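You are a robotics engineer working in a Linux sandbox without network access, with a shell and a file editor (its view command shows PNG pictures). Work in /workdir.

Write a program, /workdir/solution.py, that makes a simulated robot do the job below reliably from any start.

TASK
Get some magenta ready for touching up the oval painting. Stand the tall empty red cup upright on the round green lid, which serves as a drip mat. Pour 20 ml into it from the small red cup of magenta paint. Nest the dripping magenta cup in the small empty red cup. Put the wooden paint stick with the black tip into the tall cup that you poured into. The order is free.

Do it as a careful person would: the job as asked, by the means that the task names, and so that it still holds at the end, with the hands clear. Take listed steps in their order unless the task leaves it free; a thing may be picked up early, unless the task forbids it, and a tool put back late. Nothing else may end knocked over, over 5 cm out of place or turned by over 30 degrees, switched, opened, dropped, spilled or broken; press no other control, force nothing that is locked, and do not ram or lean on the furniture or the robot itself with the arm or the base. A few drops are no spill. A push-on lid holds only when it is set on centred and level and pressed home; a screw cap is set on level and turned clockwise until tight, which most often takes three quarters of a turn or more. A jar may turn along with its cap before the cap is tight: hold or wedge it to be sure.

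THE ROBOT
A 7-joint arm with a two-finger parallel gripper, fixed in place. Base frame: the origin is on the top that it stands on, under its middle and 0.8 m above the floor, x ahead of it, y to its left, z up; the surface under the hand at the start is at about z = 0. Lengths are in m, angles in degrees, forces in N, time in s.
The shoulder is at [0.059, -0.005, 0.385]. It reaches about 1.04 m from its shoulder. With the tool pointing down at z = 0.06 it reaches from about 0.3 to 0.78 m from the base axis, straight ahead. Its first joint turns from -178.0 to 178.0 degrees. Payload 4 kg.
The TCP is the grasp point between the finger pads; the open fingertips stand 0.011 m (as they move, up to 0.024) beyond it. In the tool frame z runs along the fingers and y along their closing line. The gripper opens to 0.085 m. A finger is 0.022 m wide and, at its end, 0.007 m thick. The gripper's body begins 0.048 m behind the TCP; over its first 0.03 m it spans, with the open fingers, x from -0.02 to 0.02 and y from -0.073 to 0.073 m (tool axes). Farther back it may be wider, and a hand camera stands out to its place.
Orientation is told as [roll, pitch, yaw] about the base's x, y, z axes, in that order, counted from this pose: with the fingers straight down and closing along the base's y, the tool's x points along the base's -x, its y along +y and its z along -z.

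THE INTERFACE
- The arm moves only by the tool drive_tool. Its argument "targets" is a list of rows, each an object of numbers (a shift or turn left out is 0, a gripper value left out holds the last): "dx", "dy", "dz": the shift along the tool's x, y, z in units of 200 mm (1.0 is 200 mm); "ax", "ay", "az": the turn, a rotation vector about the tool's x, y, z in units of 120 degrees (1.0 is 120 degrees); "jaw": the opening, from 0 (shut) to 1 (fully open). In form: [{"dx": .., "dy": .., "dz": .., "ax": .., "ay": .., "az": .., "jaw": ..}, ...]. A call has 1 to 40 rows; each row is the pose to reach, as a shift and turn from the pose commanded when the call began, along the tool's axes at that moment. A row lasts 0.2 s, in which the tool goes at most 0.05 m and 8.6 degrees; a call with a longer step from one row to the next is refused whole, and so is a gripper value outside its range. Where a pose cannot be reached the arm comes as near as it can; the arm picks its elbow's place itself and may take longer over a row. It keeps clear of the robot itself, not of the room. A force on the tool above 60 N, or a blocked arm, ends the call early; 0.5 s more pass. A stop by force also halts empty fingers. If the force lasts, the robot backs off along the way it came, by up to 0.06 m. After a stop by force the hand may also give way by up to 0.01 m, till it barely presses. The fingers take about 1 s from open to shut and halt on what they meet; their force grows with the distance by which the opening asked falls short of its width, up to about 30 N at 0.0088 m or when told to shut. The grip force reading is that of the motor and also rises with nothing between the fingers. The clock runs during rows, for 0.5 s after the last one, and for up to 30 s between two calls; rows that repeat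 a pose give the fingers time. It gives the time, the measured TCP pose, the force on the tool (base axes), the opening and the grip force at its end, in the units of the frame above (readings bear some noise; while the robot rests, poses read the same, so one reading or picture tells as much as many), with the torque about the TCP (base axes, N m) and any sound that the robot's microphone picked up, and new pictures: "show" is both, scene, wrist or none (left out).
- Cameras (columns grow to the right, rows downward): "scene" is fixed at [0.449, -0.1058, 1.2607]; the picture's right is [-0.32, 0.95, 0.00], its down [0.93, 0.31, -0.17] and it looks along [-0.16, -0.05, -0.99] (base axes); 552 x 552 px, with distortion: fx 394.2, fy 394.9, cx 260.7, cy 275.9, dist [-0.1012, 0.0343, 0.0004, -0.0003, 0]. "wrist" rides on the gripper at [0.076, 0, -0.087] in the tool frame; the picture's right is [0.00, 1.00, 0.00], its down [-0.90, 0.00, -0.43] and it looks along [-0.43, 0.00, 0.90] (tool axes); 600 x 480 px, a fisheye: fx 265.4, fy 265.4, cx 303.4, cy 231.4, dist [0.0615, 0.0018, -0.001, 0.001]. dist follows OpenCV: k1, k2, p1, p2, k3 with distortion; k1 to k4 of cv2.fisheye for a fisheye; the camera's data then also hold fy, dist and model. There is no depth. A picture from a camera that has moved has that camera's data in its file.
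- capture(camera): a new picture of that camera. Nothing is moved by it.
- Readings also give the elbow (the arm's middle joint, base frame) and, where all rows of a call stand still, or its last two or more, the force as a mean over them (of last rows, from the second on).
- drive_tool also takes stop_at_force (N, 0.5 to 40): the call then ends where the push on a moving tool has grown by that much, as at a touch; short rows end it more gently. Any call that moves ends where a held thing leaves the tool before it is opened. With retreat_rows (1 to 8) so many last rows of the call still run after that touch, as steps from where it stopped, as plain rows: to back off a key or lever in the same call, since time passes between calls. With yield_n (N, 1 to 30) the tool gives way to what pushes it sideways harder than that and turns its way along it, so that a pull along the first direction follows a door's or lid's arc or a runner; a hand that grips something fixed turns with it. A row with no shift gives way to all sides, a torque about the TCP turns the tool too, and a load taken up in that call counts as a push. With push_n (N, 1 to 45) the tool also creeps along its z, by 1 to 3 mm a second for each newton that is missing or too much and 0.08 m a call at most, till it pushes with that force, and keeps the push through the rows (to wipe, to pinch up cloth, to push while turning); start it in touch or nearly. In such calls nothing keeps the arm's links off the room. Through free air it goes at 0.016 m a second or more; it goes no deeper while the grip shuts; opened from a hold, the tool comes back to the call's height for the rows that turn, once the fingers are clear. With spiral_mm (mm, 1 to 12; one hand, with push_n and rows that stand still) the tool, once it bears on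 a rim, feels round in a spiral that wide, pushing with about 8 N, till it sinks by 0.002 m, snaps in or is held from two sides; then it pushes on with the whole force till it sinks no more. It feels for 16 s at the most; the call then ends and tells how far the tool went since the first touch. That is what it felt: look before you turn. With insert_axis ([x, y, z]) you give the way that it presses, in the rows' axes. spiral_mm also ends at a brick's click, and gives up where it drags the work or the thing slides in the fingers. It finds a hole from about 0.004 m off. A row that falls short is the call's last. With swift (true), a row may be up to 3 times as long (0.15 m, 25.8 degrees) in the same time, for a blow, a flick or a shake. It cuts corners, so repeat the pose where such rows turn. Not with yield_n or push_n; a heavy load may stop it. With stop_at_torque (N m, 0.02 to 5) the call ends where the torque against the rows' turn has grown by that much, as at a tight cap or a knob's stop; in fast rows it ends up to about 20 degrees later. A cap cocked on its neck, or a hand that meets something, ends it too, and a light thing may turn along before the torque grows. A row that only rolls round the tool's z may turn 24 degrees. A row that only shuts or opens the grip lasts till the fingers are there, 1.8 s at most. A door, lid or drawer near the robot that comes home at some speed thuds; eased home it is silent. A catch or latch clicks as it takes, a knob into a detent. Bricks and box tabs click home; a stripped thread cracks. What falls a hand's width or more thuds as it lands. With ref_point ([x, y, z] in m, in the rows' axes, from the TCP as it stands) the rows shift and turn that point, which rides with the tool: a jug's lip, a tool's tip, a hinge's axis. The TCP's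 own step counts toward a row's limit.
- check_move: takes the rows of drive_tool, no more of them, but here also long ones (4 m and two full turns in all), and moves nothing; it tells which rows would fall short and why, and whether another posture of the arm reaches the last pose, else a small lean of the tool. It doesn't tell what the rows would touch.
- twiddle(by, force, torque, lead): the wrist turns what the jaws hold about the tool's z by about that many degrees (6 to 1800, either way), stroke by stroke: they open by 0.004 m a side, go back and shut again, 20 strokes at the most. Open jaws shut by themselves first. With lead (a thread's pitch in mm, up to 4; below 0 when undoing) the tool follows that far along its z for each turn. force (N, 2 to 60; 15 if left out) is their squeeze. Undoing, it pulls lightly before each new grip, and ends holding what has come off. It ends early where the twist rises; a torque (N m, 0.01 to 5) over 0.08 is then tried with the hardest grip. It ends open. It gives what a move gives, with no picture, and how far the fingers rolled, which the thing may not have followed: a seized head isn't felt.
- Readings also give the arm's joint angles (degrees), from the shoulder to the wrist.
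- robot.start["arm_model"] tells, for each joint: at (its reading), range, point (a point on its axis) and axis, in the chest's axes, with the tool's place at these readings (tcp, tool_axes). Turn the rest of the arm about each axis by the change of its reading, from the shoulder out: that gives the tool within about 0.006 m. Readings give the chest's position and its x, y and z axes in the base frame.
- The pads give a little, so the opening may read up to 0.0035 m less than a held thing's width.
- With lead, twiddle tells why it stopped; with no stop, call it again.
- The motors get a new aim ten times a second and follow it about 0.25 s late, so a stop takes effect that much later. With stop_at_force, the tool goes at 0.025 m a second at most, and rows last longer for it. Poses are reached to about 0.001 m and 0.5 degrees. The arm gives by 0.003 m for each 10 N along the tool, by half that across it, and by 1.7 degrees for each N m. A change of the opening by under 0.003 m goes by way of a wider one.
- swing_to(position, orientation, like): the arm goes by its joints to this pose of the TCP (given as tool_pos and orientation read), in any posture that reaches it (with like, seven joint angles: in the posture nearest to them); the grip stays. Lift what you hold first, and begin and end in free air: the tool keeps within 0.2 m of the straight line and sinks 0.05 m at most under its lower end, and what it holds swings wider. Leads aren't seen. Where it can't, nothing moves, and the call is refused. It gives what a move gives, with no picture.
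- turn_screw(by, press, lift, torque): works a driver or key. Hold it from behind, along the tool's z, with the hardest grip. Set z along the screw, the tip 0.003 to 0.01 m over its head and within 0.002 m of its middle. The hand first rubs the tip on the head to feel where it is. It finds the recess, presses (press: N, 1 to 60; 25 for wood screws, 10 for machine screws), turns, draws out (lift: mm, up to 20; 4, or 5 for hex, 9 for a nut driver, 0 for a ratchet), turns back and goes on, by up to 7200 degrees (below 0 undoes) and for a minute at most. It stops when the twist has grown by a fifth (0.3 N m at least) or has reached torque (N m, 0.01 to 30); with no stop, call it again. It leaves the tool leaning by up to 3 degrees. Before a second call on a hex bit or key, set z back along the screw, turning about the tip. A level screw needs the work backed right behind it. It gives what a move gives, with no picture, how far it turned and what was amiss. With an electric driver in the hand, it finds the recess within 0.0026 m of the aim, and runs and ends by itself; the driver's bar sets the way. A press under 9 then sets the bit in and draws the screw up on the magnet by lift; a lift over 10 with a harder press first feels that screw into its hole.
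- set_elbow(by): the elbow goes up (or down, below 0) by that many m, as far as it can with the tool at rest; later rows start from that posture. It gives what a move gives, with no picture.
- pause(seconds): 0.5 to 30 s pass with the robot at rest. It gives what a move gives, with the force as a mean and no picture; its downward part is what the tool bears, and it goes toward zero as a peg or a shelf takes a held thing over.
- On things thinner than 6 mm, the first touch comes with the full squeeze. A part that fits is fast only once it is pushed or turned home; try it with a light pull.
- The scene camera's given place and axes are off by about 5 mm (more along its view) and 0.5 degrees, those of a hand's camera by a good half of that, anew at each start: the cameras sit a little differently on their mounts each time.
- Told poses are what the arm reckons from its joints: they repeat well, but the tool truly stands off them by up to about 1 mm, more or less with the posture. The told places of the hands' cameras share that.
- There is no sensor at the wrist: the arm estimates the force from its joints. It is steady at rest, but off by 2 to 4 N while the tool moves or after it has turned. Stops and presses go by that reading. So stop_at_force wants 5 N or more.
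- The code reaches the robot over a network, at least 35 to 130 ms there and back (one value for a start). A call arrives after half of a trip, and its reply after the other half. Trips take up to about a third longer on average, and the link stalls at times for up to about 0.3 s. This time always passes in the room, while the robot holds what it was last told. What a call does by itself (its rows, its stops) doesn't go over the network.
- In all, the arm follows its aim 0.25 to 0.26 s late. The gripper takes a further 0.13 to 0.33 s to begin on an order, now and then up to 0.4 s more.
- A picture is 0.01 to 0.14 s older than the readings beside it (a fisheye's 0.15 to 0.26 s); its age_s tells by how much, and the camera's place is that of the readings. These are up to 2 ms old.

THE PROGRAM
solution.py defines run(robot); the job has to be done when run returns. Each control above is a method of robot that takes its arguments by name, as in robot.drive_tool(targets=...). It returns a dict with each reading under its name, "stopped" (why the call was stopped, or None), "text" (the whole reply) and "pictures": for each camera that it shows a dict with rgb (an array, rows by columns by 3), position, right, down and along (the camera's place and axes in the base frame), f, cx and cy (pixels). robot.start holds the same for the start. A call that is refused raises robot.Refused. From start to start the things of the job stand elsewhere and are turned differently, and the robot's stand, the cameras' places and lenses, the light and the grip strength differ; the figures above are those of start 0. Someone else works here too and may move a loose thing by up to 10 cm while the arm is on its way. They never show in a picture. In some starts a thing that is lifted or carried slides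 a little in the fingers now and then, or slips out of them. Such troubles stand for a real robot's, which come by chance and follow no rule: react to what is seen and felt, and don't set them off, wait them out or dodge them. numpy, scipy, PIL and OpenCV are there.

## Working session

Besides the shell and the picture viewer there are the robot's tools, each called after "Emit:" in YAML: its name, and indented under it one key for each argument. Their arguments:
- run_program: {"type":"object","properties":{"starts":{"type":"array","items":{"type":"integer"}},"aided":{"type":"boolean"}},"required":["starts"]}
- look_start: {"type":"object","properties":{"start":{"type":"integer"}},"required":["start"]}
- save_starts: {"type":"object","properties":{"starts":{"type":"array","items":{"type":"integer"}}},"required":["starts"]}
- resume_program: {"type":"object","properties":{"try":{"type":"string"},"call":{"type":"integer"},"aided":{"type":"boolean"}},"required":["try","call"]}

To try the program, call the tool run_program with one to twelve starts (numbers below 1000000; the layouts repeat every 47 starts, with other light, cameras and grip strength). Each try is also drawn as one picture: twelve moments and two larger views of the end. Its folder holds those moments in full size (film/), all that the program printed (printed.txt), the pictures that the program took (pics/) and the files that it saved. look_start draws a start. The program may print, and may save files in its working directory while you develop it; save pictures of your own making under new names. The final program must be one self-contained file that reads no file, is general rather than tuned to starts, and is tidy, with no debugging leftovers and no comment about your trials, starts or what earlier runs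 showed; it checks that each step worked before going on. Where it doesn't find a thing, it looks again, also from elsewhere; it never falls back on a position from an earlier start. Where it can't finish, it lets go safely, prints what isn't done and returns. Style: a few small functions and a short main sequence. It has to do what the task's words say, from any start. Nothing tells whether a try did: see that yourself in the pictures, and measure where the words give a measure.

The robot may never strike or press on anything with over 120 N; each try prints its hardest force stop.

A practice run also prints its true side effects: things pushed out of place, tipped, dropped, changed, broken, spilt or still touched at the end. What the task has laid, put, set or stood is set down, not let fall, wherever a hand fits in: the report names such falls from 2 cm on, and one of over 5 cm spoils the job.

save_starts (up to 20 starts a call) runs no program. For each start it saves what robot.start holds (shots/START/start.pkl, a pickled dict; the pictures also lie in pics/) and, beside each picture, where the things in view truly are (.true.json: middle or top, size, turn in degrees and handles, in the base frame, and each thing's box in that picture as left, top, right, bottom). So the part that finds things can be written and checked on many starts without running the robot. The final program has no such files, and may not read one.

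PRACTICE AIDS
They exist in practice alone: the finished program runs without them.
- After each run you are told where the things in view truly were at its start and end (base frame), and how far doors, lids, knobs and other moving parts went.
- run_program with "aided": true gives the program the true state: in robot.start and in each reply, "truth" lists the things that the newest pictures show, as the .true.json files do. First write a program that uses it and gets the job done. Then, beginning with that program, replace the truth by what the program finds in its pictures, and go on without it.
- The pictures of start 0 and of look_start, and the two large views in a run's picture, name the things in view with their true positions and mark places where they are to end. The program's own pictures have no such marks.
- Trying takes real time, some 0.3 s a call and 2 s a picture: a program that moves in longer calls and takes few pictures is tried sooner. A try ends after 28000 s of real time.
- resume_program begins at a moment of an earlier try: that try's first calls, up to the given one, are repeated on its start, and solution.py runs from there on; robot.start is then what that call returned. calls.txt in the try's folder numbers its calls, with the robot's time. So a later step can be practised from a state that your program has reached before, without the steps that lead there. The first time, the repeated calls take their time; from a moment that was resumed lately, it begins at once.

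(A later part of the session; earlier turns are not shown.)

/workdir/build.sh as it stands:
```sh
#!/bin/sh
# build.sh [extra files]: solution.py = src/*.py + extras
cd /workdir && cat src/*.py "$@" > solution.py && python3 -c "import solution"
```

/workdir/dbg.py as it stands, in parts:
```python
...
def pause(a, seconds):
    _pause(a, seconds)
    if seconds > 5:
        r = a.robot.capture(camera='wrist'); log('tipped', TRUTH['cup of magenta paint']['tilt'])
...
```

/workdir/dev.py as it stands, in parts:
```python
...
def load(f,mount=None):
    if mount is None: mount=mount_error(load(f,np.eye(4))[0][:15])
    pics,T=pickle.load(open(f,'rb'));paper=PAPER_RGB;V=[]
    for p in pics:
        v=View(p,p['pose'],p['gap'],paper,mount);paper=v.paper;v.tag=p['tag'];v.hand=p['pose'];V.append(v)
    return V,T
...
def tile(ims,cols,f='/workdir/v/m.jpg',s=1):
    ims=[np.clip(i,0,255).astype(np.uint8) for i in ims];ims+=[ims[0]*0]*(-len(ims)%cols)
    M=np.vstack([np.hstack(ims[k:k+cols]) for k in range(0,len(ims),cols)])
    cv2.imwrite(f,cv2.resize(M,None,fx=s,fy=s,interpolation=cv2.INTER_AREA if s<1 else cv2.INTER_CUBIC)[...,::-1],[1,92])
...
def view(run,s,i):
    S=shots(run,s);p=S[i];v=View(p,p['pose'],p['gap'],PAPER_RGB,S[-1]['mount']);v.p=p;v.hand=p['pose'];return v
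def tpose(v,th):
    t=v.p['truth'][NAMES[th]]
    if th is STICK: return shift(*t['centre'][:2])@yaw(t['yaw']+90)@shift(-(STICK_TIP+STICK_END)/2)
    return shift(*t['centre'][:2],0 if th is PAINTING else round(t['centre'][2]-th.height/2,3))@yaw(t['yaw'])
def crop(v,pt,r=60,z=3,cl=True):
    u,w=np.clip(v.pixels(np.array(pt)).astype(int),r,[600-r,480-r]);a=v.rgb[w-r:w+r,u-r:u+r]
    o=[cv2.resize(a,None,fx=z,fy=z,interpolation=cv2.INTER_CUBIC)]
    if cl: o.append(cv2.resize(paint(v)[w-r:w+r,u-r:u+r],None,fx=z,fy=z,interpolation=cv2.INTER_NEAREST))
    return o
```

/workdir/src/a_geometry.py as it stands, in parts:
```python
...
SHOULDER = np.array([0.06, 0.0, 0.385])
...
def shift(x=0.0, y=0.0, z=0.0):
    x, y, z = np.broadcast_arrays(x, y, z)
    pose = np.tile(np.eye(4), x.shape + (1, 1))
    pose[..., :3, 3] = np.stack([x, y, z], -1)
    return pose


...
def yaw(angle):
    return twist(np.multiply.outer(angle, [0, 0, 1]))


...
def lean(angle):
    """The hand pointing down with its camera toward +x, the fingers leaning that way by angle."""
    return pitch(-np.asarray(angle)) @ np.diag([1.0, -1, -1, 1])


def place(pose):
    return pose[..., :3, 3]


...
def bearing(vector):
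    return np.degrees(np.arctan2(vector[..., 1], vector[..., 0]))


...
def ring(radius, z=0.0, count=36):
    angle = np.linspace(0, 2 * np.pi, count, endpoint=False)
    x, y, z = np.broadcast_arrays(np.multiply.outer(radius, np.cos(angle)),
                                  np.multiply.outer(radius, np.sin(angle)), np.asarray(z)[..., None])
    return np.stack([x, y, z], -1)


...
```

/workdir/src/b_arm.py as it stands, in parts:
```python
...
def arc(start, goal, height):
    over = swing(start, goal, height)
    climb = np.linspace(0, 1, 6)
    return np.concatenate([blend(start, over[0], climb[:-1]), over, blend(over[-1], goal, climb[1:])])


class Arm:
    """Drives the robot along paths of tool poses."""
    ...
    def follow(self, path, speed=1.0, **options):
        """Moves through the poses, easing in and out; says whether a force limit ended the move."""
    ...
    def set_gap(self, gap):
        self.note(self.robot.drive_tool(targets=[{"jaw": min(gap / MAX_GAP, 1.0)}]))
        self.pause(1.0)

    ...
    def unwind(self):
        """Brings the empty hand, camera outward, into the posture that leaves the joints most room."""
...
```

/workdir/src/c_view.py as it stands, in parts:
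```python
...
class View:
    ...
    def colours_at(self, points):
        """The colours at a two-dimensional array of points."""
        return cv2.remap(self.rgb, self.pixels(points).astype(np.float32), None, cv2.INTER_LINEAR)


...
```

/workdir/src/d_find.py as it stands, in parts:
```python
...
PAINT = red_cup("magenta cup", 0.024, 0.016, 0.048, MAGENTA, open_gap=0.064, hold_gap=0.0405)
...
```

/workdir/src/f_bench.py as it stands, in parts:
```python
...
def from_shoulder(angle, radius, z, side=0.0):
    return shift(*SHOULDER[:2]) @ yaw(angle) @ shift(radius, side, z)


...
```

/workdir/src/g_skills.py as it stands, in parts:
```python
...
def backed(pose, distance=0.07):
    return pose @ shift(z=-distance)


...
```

View /workdir/v/m.jpg

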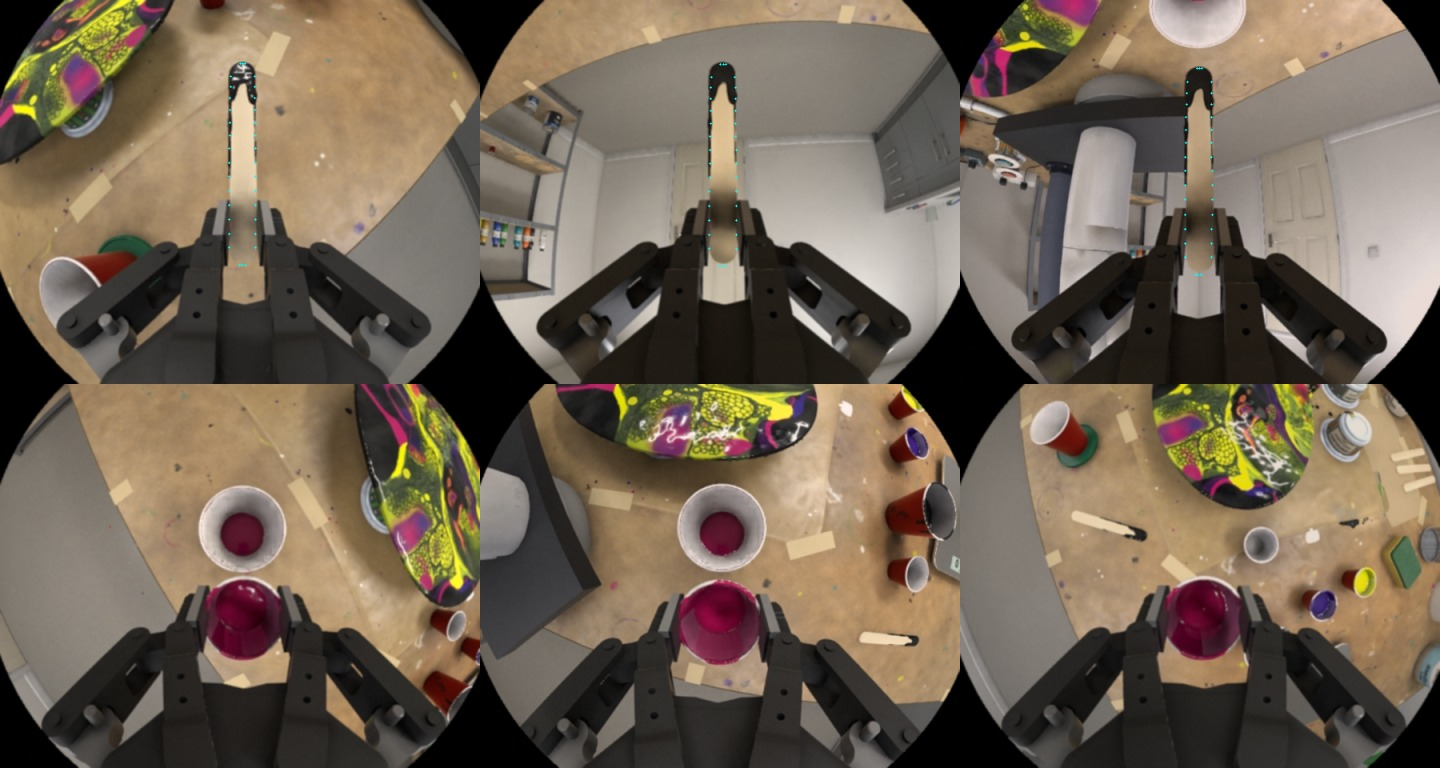

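```bash
cd /workdir && cat > an5.py <<'E'
from dev import *
def circle(v,c,z,r,chan,sign,w=.003,n=120,its=3,sm=6):
    x=[*c,r]
    for _ in range(its):
        rr=np.arange(x[2]-w,x[2]+w,.00005)
        pts=ring(rr,np.full_like(rr,z),n)+[x[0],x[1],0]
        col=v.colours_at(pts);g=chan(col);d=sign*np.gradient(ndimage.gaussian_filter1d(g,sm,axis=0),axis=0)
        k=d.argmax(0);q=pts[k,np.arange(n),:2]
        f=optimize.least_squares(lambda x:(norm(q-x[:2],axis=1)-x[2])*1e3,x,loss='cauchy',f_scale=.3,x_scale=1e-3);x=f.x
    return x,np.median(np.abs(f.fun))
G=lambda c:c[...,1];R=lambda c:c[...,0];TI=lambda c:c[...,0]-c[...,1]
if __name__=='__main__':
  ims=[]
  L=[]
  for f in sorted(glob.glob('runs/018_*/pics.pkl')):
    V,T=load(f);c=np.array(T['cup of magenta paint']['centre'])
    v=min(V,key=lambda v:norm(place(v.pose)-c));L.append((f[5:16],v,c))
  for s,i in ((9,24),(45,48)):
    v=view(35,s,i);L.append((s,v,place(tpose(v,PAINT))))
  for n,v,c in L:
    x,e=circle(v,c[:2],.034,.0195,TI,-1)
    print(n,'cam',place(v.pose)-[*c[:2],0],'disc r %.2f'%(x[2]*1e3),'e %.2f'%e,(x[:2]-c[:2])*1e3)
    ims+=crop(v,[*c[:2],.04],45,3,False)
  tile(ims,4)
E
python3 an5.py
```

```text
018_start0/ cam [-0.008 -0.001  0.382] disc r 19.63 e 0.89 [-0.952 -1.224]
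018_start10 cam [-0.003 -0.016  0.379] disc r 18.47 e 0.60 [ 2.468 -0.602]
018_start26 cam [-0.008 -0.003  0.376] disc r 19.73 e 0.52 [ 0.087 -0.414]
018_start35 cam [-0.012  0.012  0.381] disc r 19.40 e 0.43 [2.406 0.743]
018_start38 cam [-0.018  0.002  0.383] disc r 20.40 e 0.62 [1.14  2.142]
018_start8/ cam [-0.015  0.001  0.382] disc r 19.49 e 0.52 [ 1.057 -0.637]
9 cam [ 0.015 -0.002  0.228] disc r 20.42 e 0.35 [-0.152 -2.083]
45 cam [ 0.016 -0.002  0.226] disc r 19.86 e 0.60 [ 0.28  -0.878]
```

View /workdir/v/m.jpg

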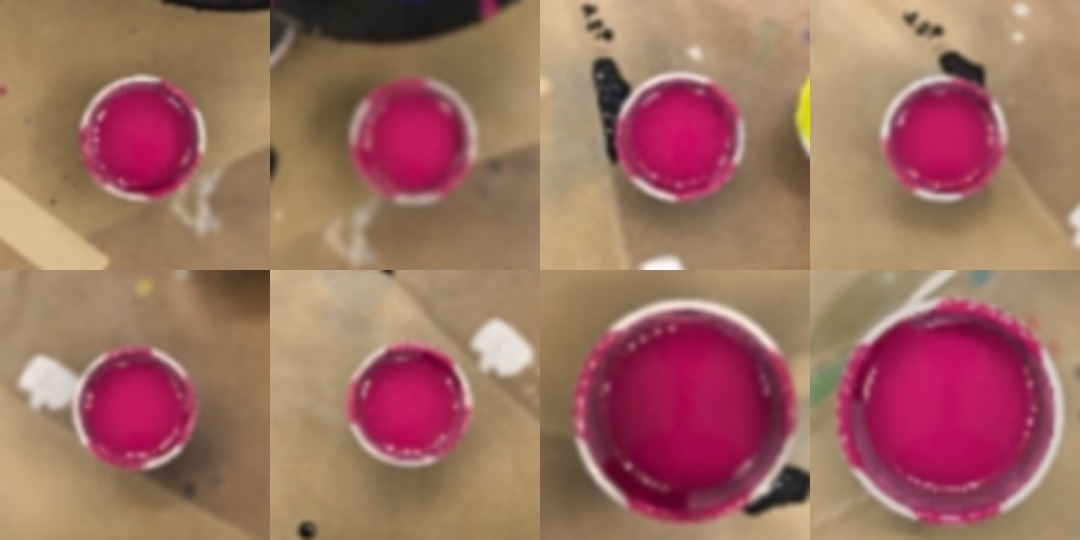

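```bash
cd /workdir && cat > p_g.py <<'E'
def run(robot):
    a=Arm(robot);a.unwind()
    r=robot.capture(camera='scene');c=np.array([t for t in r['truth']+robot.start['truth'] if t['name']=='cup of magenta paint'][0]['centre'])*[1,1,0]
    g=shift(*c)@yaw(bearing(c-SHOULDER))@shift(z=.049)@lean(15)
    a.set_gap(.064);a.follow(arc(a.pose,backed(g),.3));a.follow([g],.3);a.set_gap(.0405);a.follow([shift(z=.1)@g],.3)
    top=from_shoulder(bearing(c-SHOULDER),.64,.3)
    a.follow(arc(a.pose,top@lean(15),.3),.5);a.follow([top@lean(t) for t in (45,75,105,125)],.5);a.pause(15)
E
./build.sh p_g.py
```

```text
(no output)
```

Emit:
run_program:
  starts: [3,9,50,26,45,62]
  aided: true

```text
start 3: the program ran to its end; ended at 50 s after 12 calls; force stops 0; side effects: cup magenta tipped; spilled 35 ml or g; cup magenta is still touched; something was spilt; picture: runs/036_start3/film.png
truly, at the start (base frame, m): mixing cup middle [0.826, -0.184, 0.043], turned -114.0 degrees; tub lid middle [0.25, -0.368, 0.005], turned -147.0 degrees; cup of magenta paint middle [0.573, 0.016, 0.024], turned 69.0 degrees; spare paint cup middle [0.458, -0.384, 0.024], turned 163.0 degrees; paint stick middle [0.32, -0.309, 0.001], turned -123.0 degrees; cup of black paint middle [0.516, -0.254, 0.043], turned -45.0 degrees; cup of purple paint middle [0.583, -0.166, 0.024], turned -114.0 degrees; oval painting middle [0.311, 0.074, 0.063], turned -60.0 degrees; cup of yellow paint middle [0.644, -0.099, 0.024], turned -115.0 degrees
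truly, at the end (base frame, m): mixing cup middle [0.826, -0.184, 0.043], turned -114.0 degrees; tub lid middle [0.25, -0.368, 0.005], turned -147.0 degrees; cup of magenta paint middle [0.724, 0.02, 0.308], turned 100.0 degrees; spare paint cup middle [0.458, -0.384, 0.024], turned 163.0 degrees; paint stick middle [0.32, -0.309, 0.001], turned -123.0 degrees; sponge middle [0.752, -0.011, 0.016]; stick pot middle [0.841, 0.078, 0.049], turned -45.0 degrees; cup of yellow paint middle [0.644, -0.099, 0.024], turned -115.0 degrees; kitchen roll middle [0.979, -0.01, 0.115], turned -45.0 degrees; yoghurt pot middle [0.523, 0.145, 0.03], turned 98.0 degrees; cup of purple paint middle [0.583, -0.166, 0.024], turned -114.0 degrees; stir stick middle [0.761, 0.2, 0.001], turned -45.0 degrees; stir stick middle [0.733, 0.223, 0.001], turned -50.0 degrees; stir stick middle [0.705, 0.246, 0.001], turned -44.0 degrees; jar lid middle [0.636, 0.354, 0.092], turned -53.0 degrees; medium pump middle [1.033, -0.183, 0.196], slid to -0.0 (shut 0.0, open 0.013)
truly, parts that move: medium pump slides from 0 (shut) to 13 (open) mm: -0 at the start, -0 to -0 on the way, -0 at the end

start 9: the program ran to its end; ended at 50 s after 12 calls; force stops 0; side effects: cup magenta tipped; spilled 35 ml or g; cup magenta is still touched; something was spilt; picture: runs/036_start9/film.png
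truly, at the start (base frame, m): mixing cup middle [0.12, -0.488, 0.043], turned -16.0 degrees; tub lid middle [0.734, 0.009, 0.005], turned -146.0 degrees; cup of magenta paint middle [0.446, -0.406, 0.024], turned -32.0 degrees; spare paint cup middle [0.444, -0.225, 0.024], turned 49.0 degrees; paint stick middle [0.563, -0.004, 0.001], turned 142.0 degrees; oval painting middle [0.682, -0.273, 0.063], turned 165.0 degrees; cup of black paint middle [0.305, -0.185, 0.043], turned 180.0 degrees; cup of purple paint middle [0.32, -0.295, 0.024], turned 111.0 degrees; cup of yellow paint middle [0.325, -0.385, 0.024], turned 110.0 degrees; yoghurt pot middle [0.583, -0.473, 0.03], turned -37.0 degrees
truly, at the end (base frame, m): mixing cup middle [0.12, -0.488, 0.043], turned -16.0 degrees; tub lid middle [0.734, 0.009, 0.005], turned -146.0 degrees; cup of magenta paint middle [0.517, -0.482, 0.308], turned 97.0 degrees; spare paint cup middle [0.444, -0.225, 0.024], turned 49.0 degrees; paint stick middle [0.563, -0.004, 0.001], turned 142.0 degrees; yoghurt pot middle [0.583, -0.473, 0.03], turned -37.0 degrees; cup of yellow paint middle [0.325, -0.385, 0.024], turned 110.0 degrees; yoghurt pot middle [0.697, -0.541, 0.03], turned 26.0 degrees; jar lid middle [0.65, -0.7, 0.092], turned 172.0 degrees; sponge middle [0.31, -0.524, 0.016]; oval painting middle [0.682, -0.273, 0.063], turned 165.0 degrees; stir stick middle [0.525, -0.672, 0.001], turned -179.0 degrees; stir stick middle [0.489, -0.676, 0.001], turned 175.0 degrees; stir stick middle [0.453, -0.68, 0.001], turned 180.0 degrees; stick pot middle [0.31, -0.65, 0.049], turned 180.0 degrees; varnish jar middle [0.65, -0.7, 0.048], turned 172.0 degrees

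start 50: the program ran to its end; ended at 50 s after 12 calls; force stops 0; side effects: cup magenta tipped; spilled 35 ml or g; cup magenta is still touched; something was spilt; picture: runs/036_start50/film.png
truly, at the start (base frame, m): mixing cup middle [0.826, -0.184, 0.043], turned -114.0 degrees; tub lid middle [0.25, -0.368, 0.005], turned -147.0 degrees; cup of magenta paint middle [0.573, 0.016, 0.024], turned 69.0 degrees; spare paint cup middle [0.458, -0.384, 0.024], turned 163.0 degrees; paint stick middle [0.32, -0.309, 0.001], turned -123.0 degrees; oval painting middle [0.311, 0.074, 0.063], turned -60.0 degrees; yoghurt pot middle [0.523, 0.145, 0.03], turned 98.0 degrees; yoghurt pot middle [0.491, 0.274, 0.03], turned 161.0 degrees; jar lid middle [0.636, 0.354, 0.092], turned -53.0 degrees; jar lid middle [0.548, 0.452, 0.092], turned -23.0 degrees
truly, at the end (base frame, m): mixing cup middle [0.826, -0.184, 0.043], turned -114.0 degrees; tub lid middle [0.25, -0.368, 0.005], turned -147.0 degrees; cup of magenta paint middle [0.725, 0.02, 0.309], turned 100.0 degrees; spare paint cup middle [0.458, -0.384, 0.024], turned 163.0 degrees; paint stick middle [0.32, -0.309, 0.001], turned -123.0 degrees; sponge middle [0.752, -0.011, 0.016]; stick pot middle [0.841, 0.078, 0.049], turned -45.0 degrees; cup of yellow paint middle [0.644, -0.099, 0.024], turned -115.0 degrees; kitchen roll middle [0.979, -0.01, 0.115], turned -45.0 degrees; yoghurt pot middle [0.523, 0.145, 0.03], turned 98.0 degrees; cup of purple paint middle [0.583, -0.166, 0.024], turned -114.0 degrees; stir stick middle [0.761, 0.2, 0.001], turned -45.0 degrees; stir stick middle [0.733, 0.223, 0.001], turned -50.0 degrees; stir stick middle [0.705, 0.246,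 0.001], turned -44.0 degrees; jar lid middle [0.636, 0.354, 0.092], turned -53.0 degrees; medium pump middle [1.033, -0.183, 0.196], slid to -0.0 (shut 0.0, open 0.013)
truly, parts that move: medium pump slides from 0 (shut) to 13 (open) mm: -0 at the start, -0 to -0 on the way, -0 at the end

start 26: the program ran to its end; ended at 52 s after 12 calls; force stops 0; side effects: cup magenta tipped; spilled 35 ml or g; cup magenta is still touched; something was spilt; picture: runs/036_start26/film.png
truly, at the start (base frame, m): mixing cup middle [0.41, -0.463, 0.043], turned 25.0 degrees; tub lid middle [0.032, 0.254, 0.005], turned -64.0 degrees; cup of magenta paint middle [0.397, -0.103, 0.024], turned -22.0 degrees; spare paint cup middle [0.03, -0.241, 0.024], turned -38.0 degrees; paint stick middle [-0.075, -0.39, 0.001], turned -46.0 degrees; kitchen roll middle [0.685, -0.35, 0.115], turned -90.0 degrees; sponge middle [0.524, -0.189, 0.016]; medium pump middle [0.6, -0.51, 0.196], slid to -0.0 (shut 0.0, open 0.013); cup of yellow paint middle [0.385, -0.175, 0.024], turned -160.0 degrees; stick pot middle [0.65, -0.19, 0.049], turned -90.0 degrees; cup of purple paint middle [0.295, -0.18, 0.024], turned -159.0 degrees; small spray bottle trigger middle [0.299, -0.55, 0.18], turned to -0.0 degrees (shut 0.0, open 20.0); medium jug middle [0.62, -0.51, 0.082], turned -90.0 degrees; small spray bottle middle [0.33, -0.55, 0.112], turned 0.0 degrees; cup of black paint middle [0.185, -0.195, 0.043], turned -90.0 degrees; kitchen scale middle [0.24, -0.37, 0.009], turned -90.0 degrees
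truly, at the end (base frame, m): mixing cup middle [0.41, -0.463, 0.043], turned 25.0 degrees; tub lid middle [0.032, 0.254, 0.005], turned -64.0 degrees; cup of magenta paint middle [0.695, -0.194, 0.309], turned 168.0 degrees; spare paint cup middle [0.03, -0.241, 0.024], turned -38.0 degrees; paint stick middle [-0.075, -0.39, 0.001], turned -46.0 degrees; kitchen roll middle [0.685, -0.35, 0.115], turned -90.0 degrees; stick pot middle [0.65, -0.19, 0.049], turned -90.0 degrees; sponge middle [0.524, -0.189, 0.016]; stir stick middle [0.68, -0.047, 0.001], turned -90.0 degrees; medium pump middle [0.6, -0.51, 0.196], slid to -0.0 (shut 0.0, open 0.013); stir stick middle [0.676, -0.011, 0.001], turned -95.0 degrees; stir stick middle [0.672, 0.025, 0.001], turned -89.0 degrees; jar lid middle [0.7, 0.15, 0.092], turned -98.0 degrees; cup of yellow paint middle [0.385, -0.175, 0.024], turned -160.0 degrees; medium jug middle [0.62, -0.51, 0.082], turned -90.0 degrees; varnish jar middle [0.7, 0.15, 0.048], turned -98.0 degrees
truly, parts that move: medium pump slides from 0 (shut) to 13 (open) mm: -0 at the start, -0 to -0 on the way, -0 at the end; small spray bottle trigger turns from 0 (shut) to 20 (open) degrees: -0 at the start, -0 to -0 on the way, -0 at the end

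start 45: the program ran to its end; ended at 50 s after 12 calls; force stops 0; side effects: cup magenta tipped; spilled 35 ml or g; cup magenta is still touched; something was spilt; picture: runs/036_start45/film.png
truly, at the start (base frame, m): mixing cup middle [0.826, -0.181, 0.043], turned 158.0 degrees; tub lid middle [0.257, -0.148, 0.005], turned 62.0 degrees; cup of magenta paint middle [0.639, 0.067, 0.024], turned -129.0 degrees; spare paint cup middle [0.472, -0.326, 0.024], turned -99.0 degrees; paint stick middle [0.424, -0.434, 0.001], turned -131.0 degrees
truly, at the end (base frame, m): mixing cup middle [0.826, -0.181, 0.043], turned 158.0 degrees; tub lid middle [0.257, -0.148, 0.005], turned 62.0 degrees; cup of magenta paint middle [0.719, 0.076, 0.311], turned -63.0 degrees; spare paint cup middle [0.472, -0.326, 0.024], turned -99.0 degrees; paint stick middle [0.424, -0.434, 0.001], turned -131.0 degrees; stick pot middle [0.841, 0.078, 0.049], turned -45.0 degrees; sponge middle [0.752, -0.011, 0.016]; yoghurt pot middle [0.523, 0.145, 0.03], turned 98.0 degrees; cup of yellow paint middle [0.644, -0.099, 0.024], turned -115.0 degrees; stir stick middle [0.761, 0.2, 0.001], turned -45.0 degrees; stir stick middle [0.733, 0.223, 0.001], turned -50.0 degrees; stir stick middle [0.705, 0.246, 0.001], turned -44.0 degrees; kitchen roll middle [0.979, -0.01, 0.115], turned -45.0 degrees; jar lid middle [0.636, 0.354, 0.092], turned -53.0 degrees; cup of purple paint middle [0.583, -0.166, 0.024], turned -114.0 degrees; varnish jar middle [0.636, 0.354, 0.048], turned -53.0 degrees

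start 62: the program ran to its end; ended at 50 s after 12 calls; force stops 0; side effects: cup magenta tipped; spilled 35 ml or g; cup magenta is still touched; something was spilt; picture: runs/036_start62/film.png
truly, at the start (base frame, m): mixing cup middle [0.904, -0.219, 0.043], turned 74.0 degrees; tub lid middle [0.325, -0.194, 0.005], turned 101.0 degrees; cup of magenta paint middle [0.68, 0.059, 0.024], turned 119.0 degrees; spare paint cup middle [0.504, -0.167, 0.024], turned 47.0 degrees; paint stick middle [0.352, -0.403, 0.001], turned 179.0 degrees; cup of black paint middle [0.552, -0.29, 0.043], turned -45.0 degrees; yoghurt pot middle [0.308, -0.014, 0.03], turned -145.0 degrees; oval painting middle [0.347, 0.039, 0.063], turned -60.0 degrees; cup of purple paint middle [0.619, -0.201, 0.024], turned -114.0 degrees
truly, at the end (base frame, m): mixing cup middle [0.904, -0.219, 0.043], turned 74.0 degrees; tub lid middle [0.325, -0.194, 0.005], turned 101.0 degrees; cup of magenta paint middle [0.721, 0.063, 0.309], turned 88.0 degrees; spare paint cup middle [0.504, -0.167, 0.024], turned 47.0 degrees; paint stick middle [0.352, -0.403, 0.001], turned 179.0 degrees; yoghurt pot middle [0.558, 0.11, 0.03], turned 98.0 degrees; sponge middle [0.787, -0.046, 0.016]; stick pot middle [0.877, 0.043, 0.049], turned -45.0 degrees; jar lid middle [0.672, 0.318, 0.092], turned -53.0 degrees; stir stick middle [0.797, 0.165, 0.001], turned -45.0 degrees; stir stick middle [0.769, 0.188, 0.001], turned -50.0 degrees; stir stick middle [0.74, 0.21, 0.001], turned -44.0 degrees; cup of yellow paint middle [0.679, -0.134, 0.024], turned -115.0 degrees; yoghurt pot middle [0.526, 0.239, 0.03], turned 161.0 degrees; varnish jar middle [0.672, 0.318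, 0.048], turned -53.0 degrees; kitchen roll middle [1.015, -0.046, 0.115], turned -45.0 degrees
```

```bash
cd /workdir && cat > p_g.py <<'E'
def run(robot):
    a=Arm(robot);a.unwind()
    def tr(n):
        r=robot.capture(camera='wrist');return np.array([t for t in r['truth']+robot.start['truth'] if t['name']==n][0]['centre'])*[1,1,0]
    for n,s,w in (('spare paint cup',(.27,-.33),.043),('cup of magenta paint',(.27,-.41),.0405)):
        c=tr(n);g=shift(*c)@yaw(bearing(c-SHOULDER)+(60 if w>.042 else 0))@shift(z=.049)@lean(5)
        a.set_gap(.064);a.follow(arc(a.pose,backed(g),.3));a.follow([g],.3);a.set_gap(w);a.follow([shift(z=.1)@g],.3)
        p=shift(*s,.018)@yaw(-30)@shift(z=.049)@lean(5)
        a.follow(arc(a.pose,shift(z=.05)@p,.22),.5);a.follow([p],.2);a.set_gap(.064);a.follow([backed(p,.12)],.4);a.pause(2)
    robot.capture(camera='wrist')
E
./build.sh p_g.py; ls runs/034_start73/pics
```

```text
020_wrist.json
020_wrist.png
056_wrist.json
056_wrist.png
```

Emit:
run_program:
  starts: [26]
  aided: true

```text
start 26: the program crashed; ended at 25 s after 9 calls; force stops 0; side effects: cup empty was pushed out of place; cup empty is still touched; picture: runs/037_start26/film.png
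truly, at the start (base frame, m): mixing cup middle [0.41, -0.463, 0.043], turned 25.0 degrees; tub lid middle [0.032, 0.254, 0.005], turned -64.0 degrees; cup of magenta paint middle [0.397, -0.103, 0.024], turned -22.0 degrees; spare paint cup middle [0.03, -0.241, 0.024], turned -38.0 degrees; paint stick middle [-0.075, -0.39, 0.001], turned -46.0 degrees; kitchen roll middle [0.685, -0.35, 0.115], turned -90.0 degrees; sponge middle [0.524, -0.189, 0.016]; medium pump middle [0.6, -0.51, 0.196], slid to -0.0 (shut 0.0, open 0.013); cup of yellow paint middle [0.385, -0.175, 0.024], turned -160.0 degrees; stick pot middle [0.65, -0.19, 0.049], turned -90.0 degrees; cup of purple paint middle [0.295, -0.18, 0.024], turned -159.0 degrees; small spray bottle trigger middle [0.299, -0.55, 0.18], turned to -0.0 degrees (shut 0.0, open 20.0); medium jug middle [0.62, -0.51, 0.082], turned -90.0 degrees; small spray bottle middle [0.33, -0.55, 0.112], turned 0.0 degrees; cup of black paint middle [0.185, -0.195, 0.043], turned -90.0 degrees; kitchen scale middle [0.24, -0.37, 0.009], turned -90.0 degrees
truly, at the end (base frame, m): mixing cup middle [0.41, -0.463, 0.043], turned 25.0 degrees; tub lid middle [0.032, 0.254, 0.005], turned -64.0 degrees; cup of magenta paint middle [0.397, -0.103, 0.024], turned -22.0 degrees; spare paint cup middle [0.029, -0.243, 0.04], turned -37.0 degrees; paint stick middle [-0.075, -0.39, 0.001], turned -46.0 degrees; cup of black paint middle [0.185, -0.195, 0.043], turned -90.0 degrees; kitchen scale tare button middle [0.154, -0.425, 0.019], slid to -0.0 (shut 0.0, open 0.002); kitchen scale middle [0.24, -0.37, 0.009], turned -90.0 degrees; cup of purple paint middle [0.295, -0.18, 0.024], turned -159.0 degrees; dial middle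 [0.18, -0.54, 0.048], turned to 0.0 degrees (shut 0.0, open 355.0); kitchen timer middle [0.18, -0.54, 0.017], turned -80.0 degrees; cup of yellow paint middle [0.385, -0.175, 0.024], turned -160.0 degrees; small spray bottle middle [0.33, -0.55, 0.112], turned 0.0 degrees
truly, parts that move: medium pump slides from 0 (shut) to 13 (open) mm: -0 at the start, -0 to -0 on the way, -0 at the end; small spray bottle trigger turns from 0 (shut) to 20 (open) degrees: -0 at the start, -0 to -0 on the way, -0 at the end; kitchen scale tare button slides from 0 (shut) to 2 (open) mm: -0 at the start, -0 to -0 on the way, -0 at the end; dial turns from 0 (shut) to 355 (open) degrees: 0 at the start, 0 to 0 on the way, 0 at the end
Traceback (most recent call last):
  File "solution.py", line 1167, in run
    a.set_gap(.064);a.follow(arc(a.pose,backed(g),.3));a.follow([g],.3);a.set_gap(w);a.follow([shift(z=.1)@g],.3)
                                                                                     ~~~~~~~~^^^^^^^^^^^^^^^^^^^^
  File "solution.py", line 219, in follow
    raise Trouble(stopped or "the arm fell short of its aim")
<run_path>.Trouble: the arm fell short of its aim
```

```bash
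cd /workdir && python3 - <<'E'
import cv2,glob,numpy as np
fs=sorted(glob.glob('runs/037_start26/pics/*wrist.png'))[-2:]+sorted(glob.glob('runs/034_start73/pics/*wrist.png'))[-1:]
print(fs)
cv2.imwrite('v/m.jpg',np.hstack([cv2.imread(f)[:400,80:520] for f in fs]))
E
```

```text
['runs/037_start26/pics/000_wrist.png', 'runs/037_start26/pics/003_wrist.png', 'runs/034_start73/pics/056_wrist.png']
```

View /workdir/v/m.jpg

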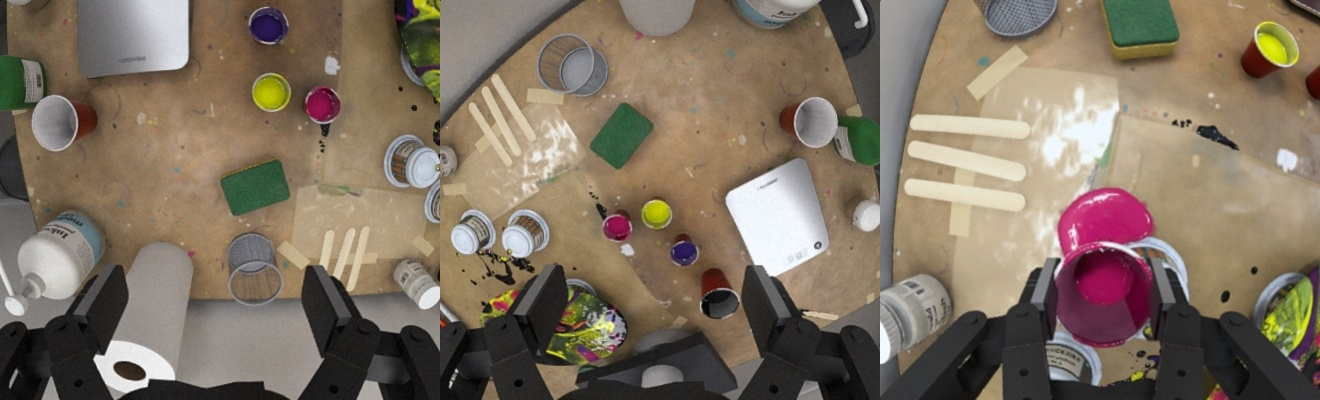

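```bash
cd /workdir && cat > p_g.py <<'E'
def run(robot):
    a=Arm(robot);a.unwind()
    r=robot.capture(camera='wrist');c=np.array([t for t in r['truth']+robot.start['truth'] if t['name']=='cup of magenta paint'][0]['centre'])*[1,1,0]
    g=shift(*c)@yaw(bearing(c-SHOULDER))@shift(z=.049)@lean(15)
    a.set_gap(.064);a.follow(arc(a.pose,backed(g),.3));a.follow([g],.3);a.set_gap(.0405);a.follow([shift(z=.1)@g],.3)
    p=shift(.27,-.37,.018)@yaw(-60)@shift(z=.049)@lean(15)
    def weigh():
        a.follow(arc(a.pose,shift(z=.05)@p,.22),.5);a.follow([p],.2);a.set_gap(.064);a.follow([backed(p,.06)],.4);a.pause(2);robot.capture(camera='wrist')
        a.follow([p],.3);a.set_gap(.0405);a.follow([shift(z=.1)@p],.3)
    weigh()
    top=from_shoulder(-12,.55,.2)
    for ang in (50,60,70):
        a.follow(arc(a.pose,top@lean(15),.22),.5);a.follow([top@lean(15+t) for t in (20,ang-15)],.4);a.follow([top@lean(15+ang)],.2);a.pause(8);a.follow([top@lean(15)],.4)
        weigh()
E
./build.sh p_g.py
```

```text
(no output)
```

Emit:
run_program:
  starts: [26]
  aided: true

```text
start 26: the program ran to its end; ended at 210 s after 68 calls; force stops 0; side effects: spilled 28 ml or g; cup magenta is still touched; something was spilt; picture: runs/038_start26/film.png
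truly, at the start (base frame, m): mixing cup middle [0.41, -0.463, 0.043], turned 25.0 degrees; tub lid middle [0.032, 0.254, 0.005], turned -64.0 degrees; cup of magenta paint middle [0.397, -0.103, 0.024], turned -22.0 degrees; spare paint cup middle [0.03, -0.241, 0.024], turned -38.0 degrees; paint stick middle [-0.075, -0.39, 0.001], turned -46.0 degrees; kitchen roll middle [0.685, -0.35, 0.115], turned -90.0 degrees; sponge middle [0.524, -0.189, 0.016]; medium pump middle [0.6, -0.51, 0.196], slid to -0.0 (shut 0.0, open 0.013); cup of yellow paint middle [0.385, -0.175, 0.024], turned -160.0 degrees; stick pot middle [0.65, -0.19, 0.049], turned -90.0 degrees; cup of purple paint middle [0.295, -0.18, 0.024], turned -159.0 degrees; small spray bottle trigger middle [0.299, -0.55, 0.18], turned to -0.0 degrees (shut 0.0, open 20.0); medium jug middle [0.62, -0.51, 0.082], turned -90.0 degrees; small spray bottle middle [0.33, -0.55, 0.112], turned 0.0 degrees; cup of black paint middle [0.185, -0.195, 0.043], turned -90.0 degrees; kitchen scale middle [0.24, -0.37, 0.009], turned -90.0 degrees
truly, at the end (base frame, m): mixing cup middle [0.41, -0.463, 0.043], turned 25.0 degrees; tub lid middle [0.032, 0.254, 0.005], turned -64.0 degrees; cup of magenta paint middle [0.267, -0.366, 0.141], turned -59.0 degrees; spare paint cup middle [0.03, -0.241, 0.024], turned -38.0 degrees; paint stick middle [-0.075, -0.39, 0.001], turned -46.0 degrees; kitchen scale middle [0.24, -0.37, 0.009], turned -90.0 degrees; small spray bottle trigger middle [0.299, -0.55, 0.18], turned to -0.0 degrees (shut 0.0, open 20.0); kitchen scale tare button middle [0.154, -0.425, 0.019], slid to -0.0 (shut 0.0, open 0.002); small spray bottle middle [0.33, -0.55, 0.112], turned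 0.0 degrees; dial middle [0.18, -0.54, 0.048], turned to 0.0 degrees (shut 0.0, open 355.0); cup of black paint middle [0.185, -0.195, 0.043], turned -90.0 degrees; cup of purple paint middle [0.295, -0.18, 0.024], turned -159.0 degrees; kitchen timer middle [0.18, -0.54, 0.017], turned -80.0 degrees; cup of yellow paint middle [0.385, -0.175, 0.024], turned -160.0 degrees; sponge middle [0.524, -0.189, 0.016]; medium pump middle [0.6, -0.51, 0.196], slid to -0.0 (shut 0.0, open 0.013)
truly, parts that move: medium pump slides from 0 (shut) to 13 (open) mm: -0 at the start, -0 to -0 on the way, -0 at the end; small spray bottle trigger turns from 0 (shut) to 20 (open) degrees: -0 at the start, -0 to -0 on the way, -0 at the end; kitchen scale tare button slides from 0 (shut) to 2 (open) mm: -0 at the start, -0 to -0 on the way, -0 at the end; dial turns from 0 (shut) to 355 (open) degrees: 0 at the start, 0 to 0 on the way, 0 at the end
```

```bash
cd /workdir && python3 - <<'E'
import cv2,glob,numpy as np
fs=sorted(glob.glob('runs/038_start26/pics/*wrist.png'))[-4:]
print(fs)
cv2.imwrite('v/m.jpg',np.hstack([cv2.imread(f)[130:380,230:560] for f in fs]))
E
```

```text
['runs/038_start26/pics/021_wrist.png', 'runs/038_start26/pics/044_wrist.png', 'runs/038_start26/pics/067_wrist.png', 'runs/038_start26/pics/088_wrist.png']
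```

View /workdir/v/m.jpg

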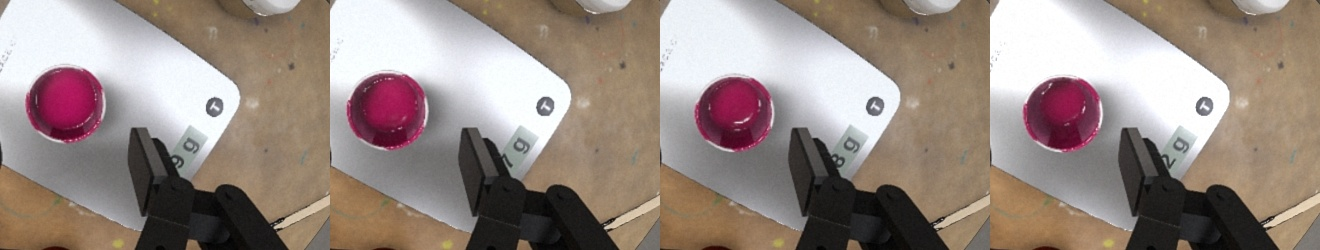

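```bash
cd /workdir && python3 - <<'E'
s=open('p_g.py').read()
s=s.replace("a.follow([backed(p,.06)],.4);a.pause(2);robot.capture(camera='wrist')","a.follow([backed(p,.06),backed(p,.08)@shift(-.06)],.4);a.pause(2);robot.capture(camera='wrist');a.follow([backed(p,.06)],.4)")
open('p_g.py','w').write(s)
E
./build.sh p_g.py
```

```text
(no output)
```

Emit:
run_program:
  starts: [73]
  aided: true

```text
start 73: the program ran to its end; ended at 219 s after 72 calls; force stops 0; side effects: spilled 27 ml or g; cup magenta is still touched; something was spilt; picture: runs/039_start73/film.png
truly, at the start (base frame, m): mixing cup middle [0.41, -0.463, 0.043], turned 25.0 degrees; tub lid middle [0.032, 0.254, 0.005], turned -64.0 degrees; cup of magenta paint middle [0.397, -0.103, 0.024], turned -22.0 degrees; spare paint cup middle [0.03, -0.241, 0.024], turned -38.0 degrees; paint stick middle [-0.075, -0.39, 0.001], turned -46.0 degrees; small spray bottle trigger middle [0.299, -0.55, 0.18], turned to -0.0 degrees (shut 0.0, open 20.0); small spray bottle middle [0.33, -0.55, 0.112], turned 0.0 degrees; kitchen scale middle [0.24, -0.37, 0.009], turned -90.0 degrees; kitchen scale tare button middle [0.154, -0.425, 0.019], slid to -0.0 (shut 0.0, open 0.002); dial middle [0.18, -0.54, 0.048], turned to 0.0 degrees (shut 0.0, open 355.0); cup of black paint middle [0.185, -0.195, 0.043], turned -90.0 degrees; kitchen timer middle [0.18, -0.54, 0.017], turned -80.0 degrees; cup of purple paint middle [0.295, -0.18, 0.024], turned -159.0 degrees; cup of yellow paint middle [0.385, -0.175, 0.024], turned -160.0 degrees; medium pump middle [0.6, -0.51, 0.196], slid to -0.0 (shut 0.0, open 0.013)
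truly, at the end (base frame, m): mixing cup middle [0.41, -0.463, 0.043], turned 25.0 degrees; tub lid middle [0.032, 0.254, 0.005], turned -64.0 degrees; cup of magenta paint middle [0.27, -0.371, 0.142], turned -62.0 degrees; spare paint cup middle [0.03, -0.241, 0.024], turned -38.0 degrees; paint stick middle [-0.075, -0.39, 0.001], turned -46.0 degrees; kitchen scale middle [0.24, -0.37, 0.009], turned -90.0 degrees; small spray bottle trigger middle [0.299, -0.55, 0.18], turned to -0.0 degrees (shut 0.0, open 20.0); kitchen scale tare button middle [0.154, -0.425, 0.019], slid to -0.0 (shut 0.0, open 0.002); small spray bottle middle [0.33, -0.55, 0.112], turned 0.0 degrees; dial middle [0.18, -0.54, 0.048], turned to 0.0 degrees (shut 0.0, open 355.0); cup of black paint middle [0.185, -0.195, 0.043], turned -90.0 degrees; cup of purple paint middle [0.295, -0.18, 0.024], turned -159.0 degrees; kitchen timer middle [0.18, -0.54, 0.017], turned -80.0 degrees; cup of yellow paint middle [0.385, -0.175, 0.024], turned -160.0 degrees; sponge middle [0.524, -0.189, 0.016]; medium pump middle [0.6, -0.51, 0.196], slid to -0.0 (shut 0.0, open 0.013)
truly, parts that move: small spray bottle trigger turns from 0 (shut) to 20 (open) degrees: -0 at the start, -0 to -0 on the way, -0 at the end; kitchen scale tare button slides from 0 (shut) to 2 (open) mm: -0 at the start, -0 to -0 on the way, -0 at the end; dial turns from 0 (shut) to 355 (open) degrees: 0 at the start, 0 to 0 on the way, 0 at the end; medium pump slides from 0 (shut) to 13 (open) mm: -0 at the start, -0 to -0 on the way, -0 at the end
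```

```bash
cd /workdir && python3 - <<'E'
import cv2,glob,numpy as np
fs=sorted(glob.glob('runs/039_start73/pics/*wrist.png'))[-4:]
print(fs)
cv2.imwrite('v/m.jpg',cv2.resize(np.hstack([cv2.imread(f)[90:290,250:470] for f in fs]),None,fx=1.6,fy=1.6,interpolation=cv2.INTER_CUBIC))
E
```

```text
['runs/039_start73/pics/022_wrist.png', 'runs/039_start73/pics/046_wrist.png', 'runs/039_start73/pics/069_wrist.png', 'runs/039_start73/pics/091_wrist.png']
```

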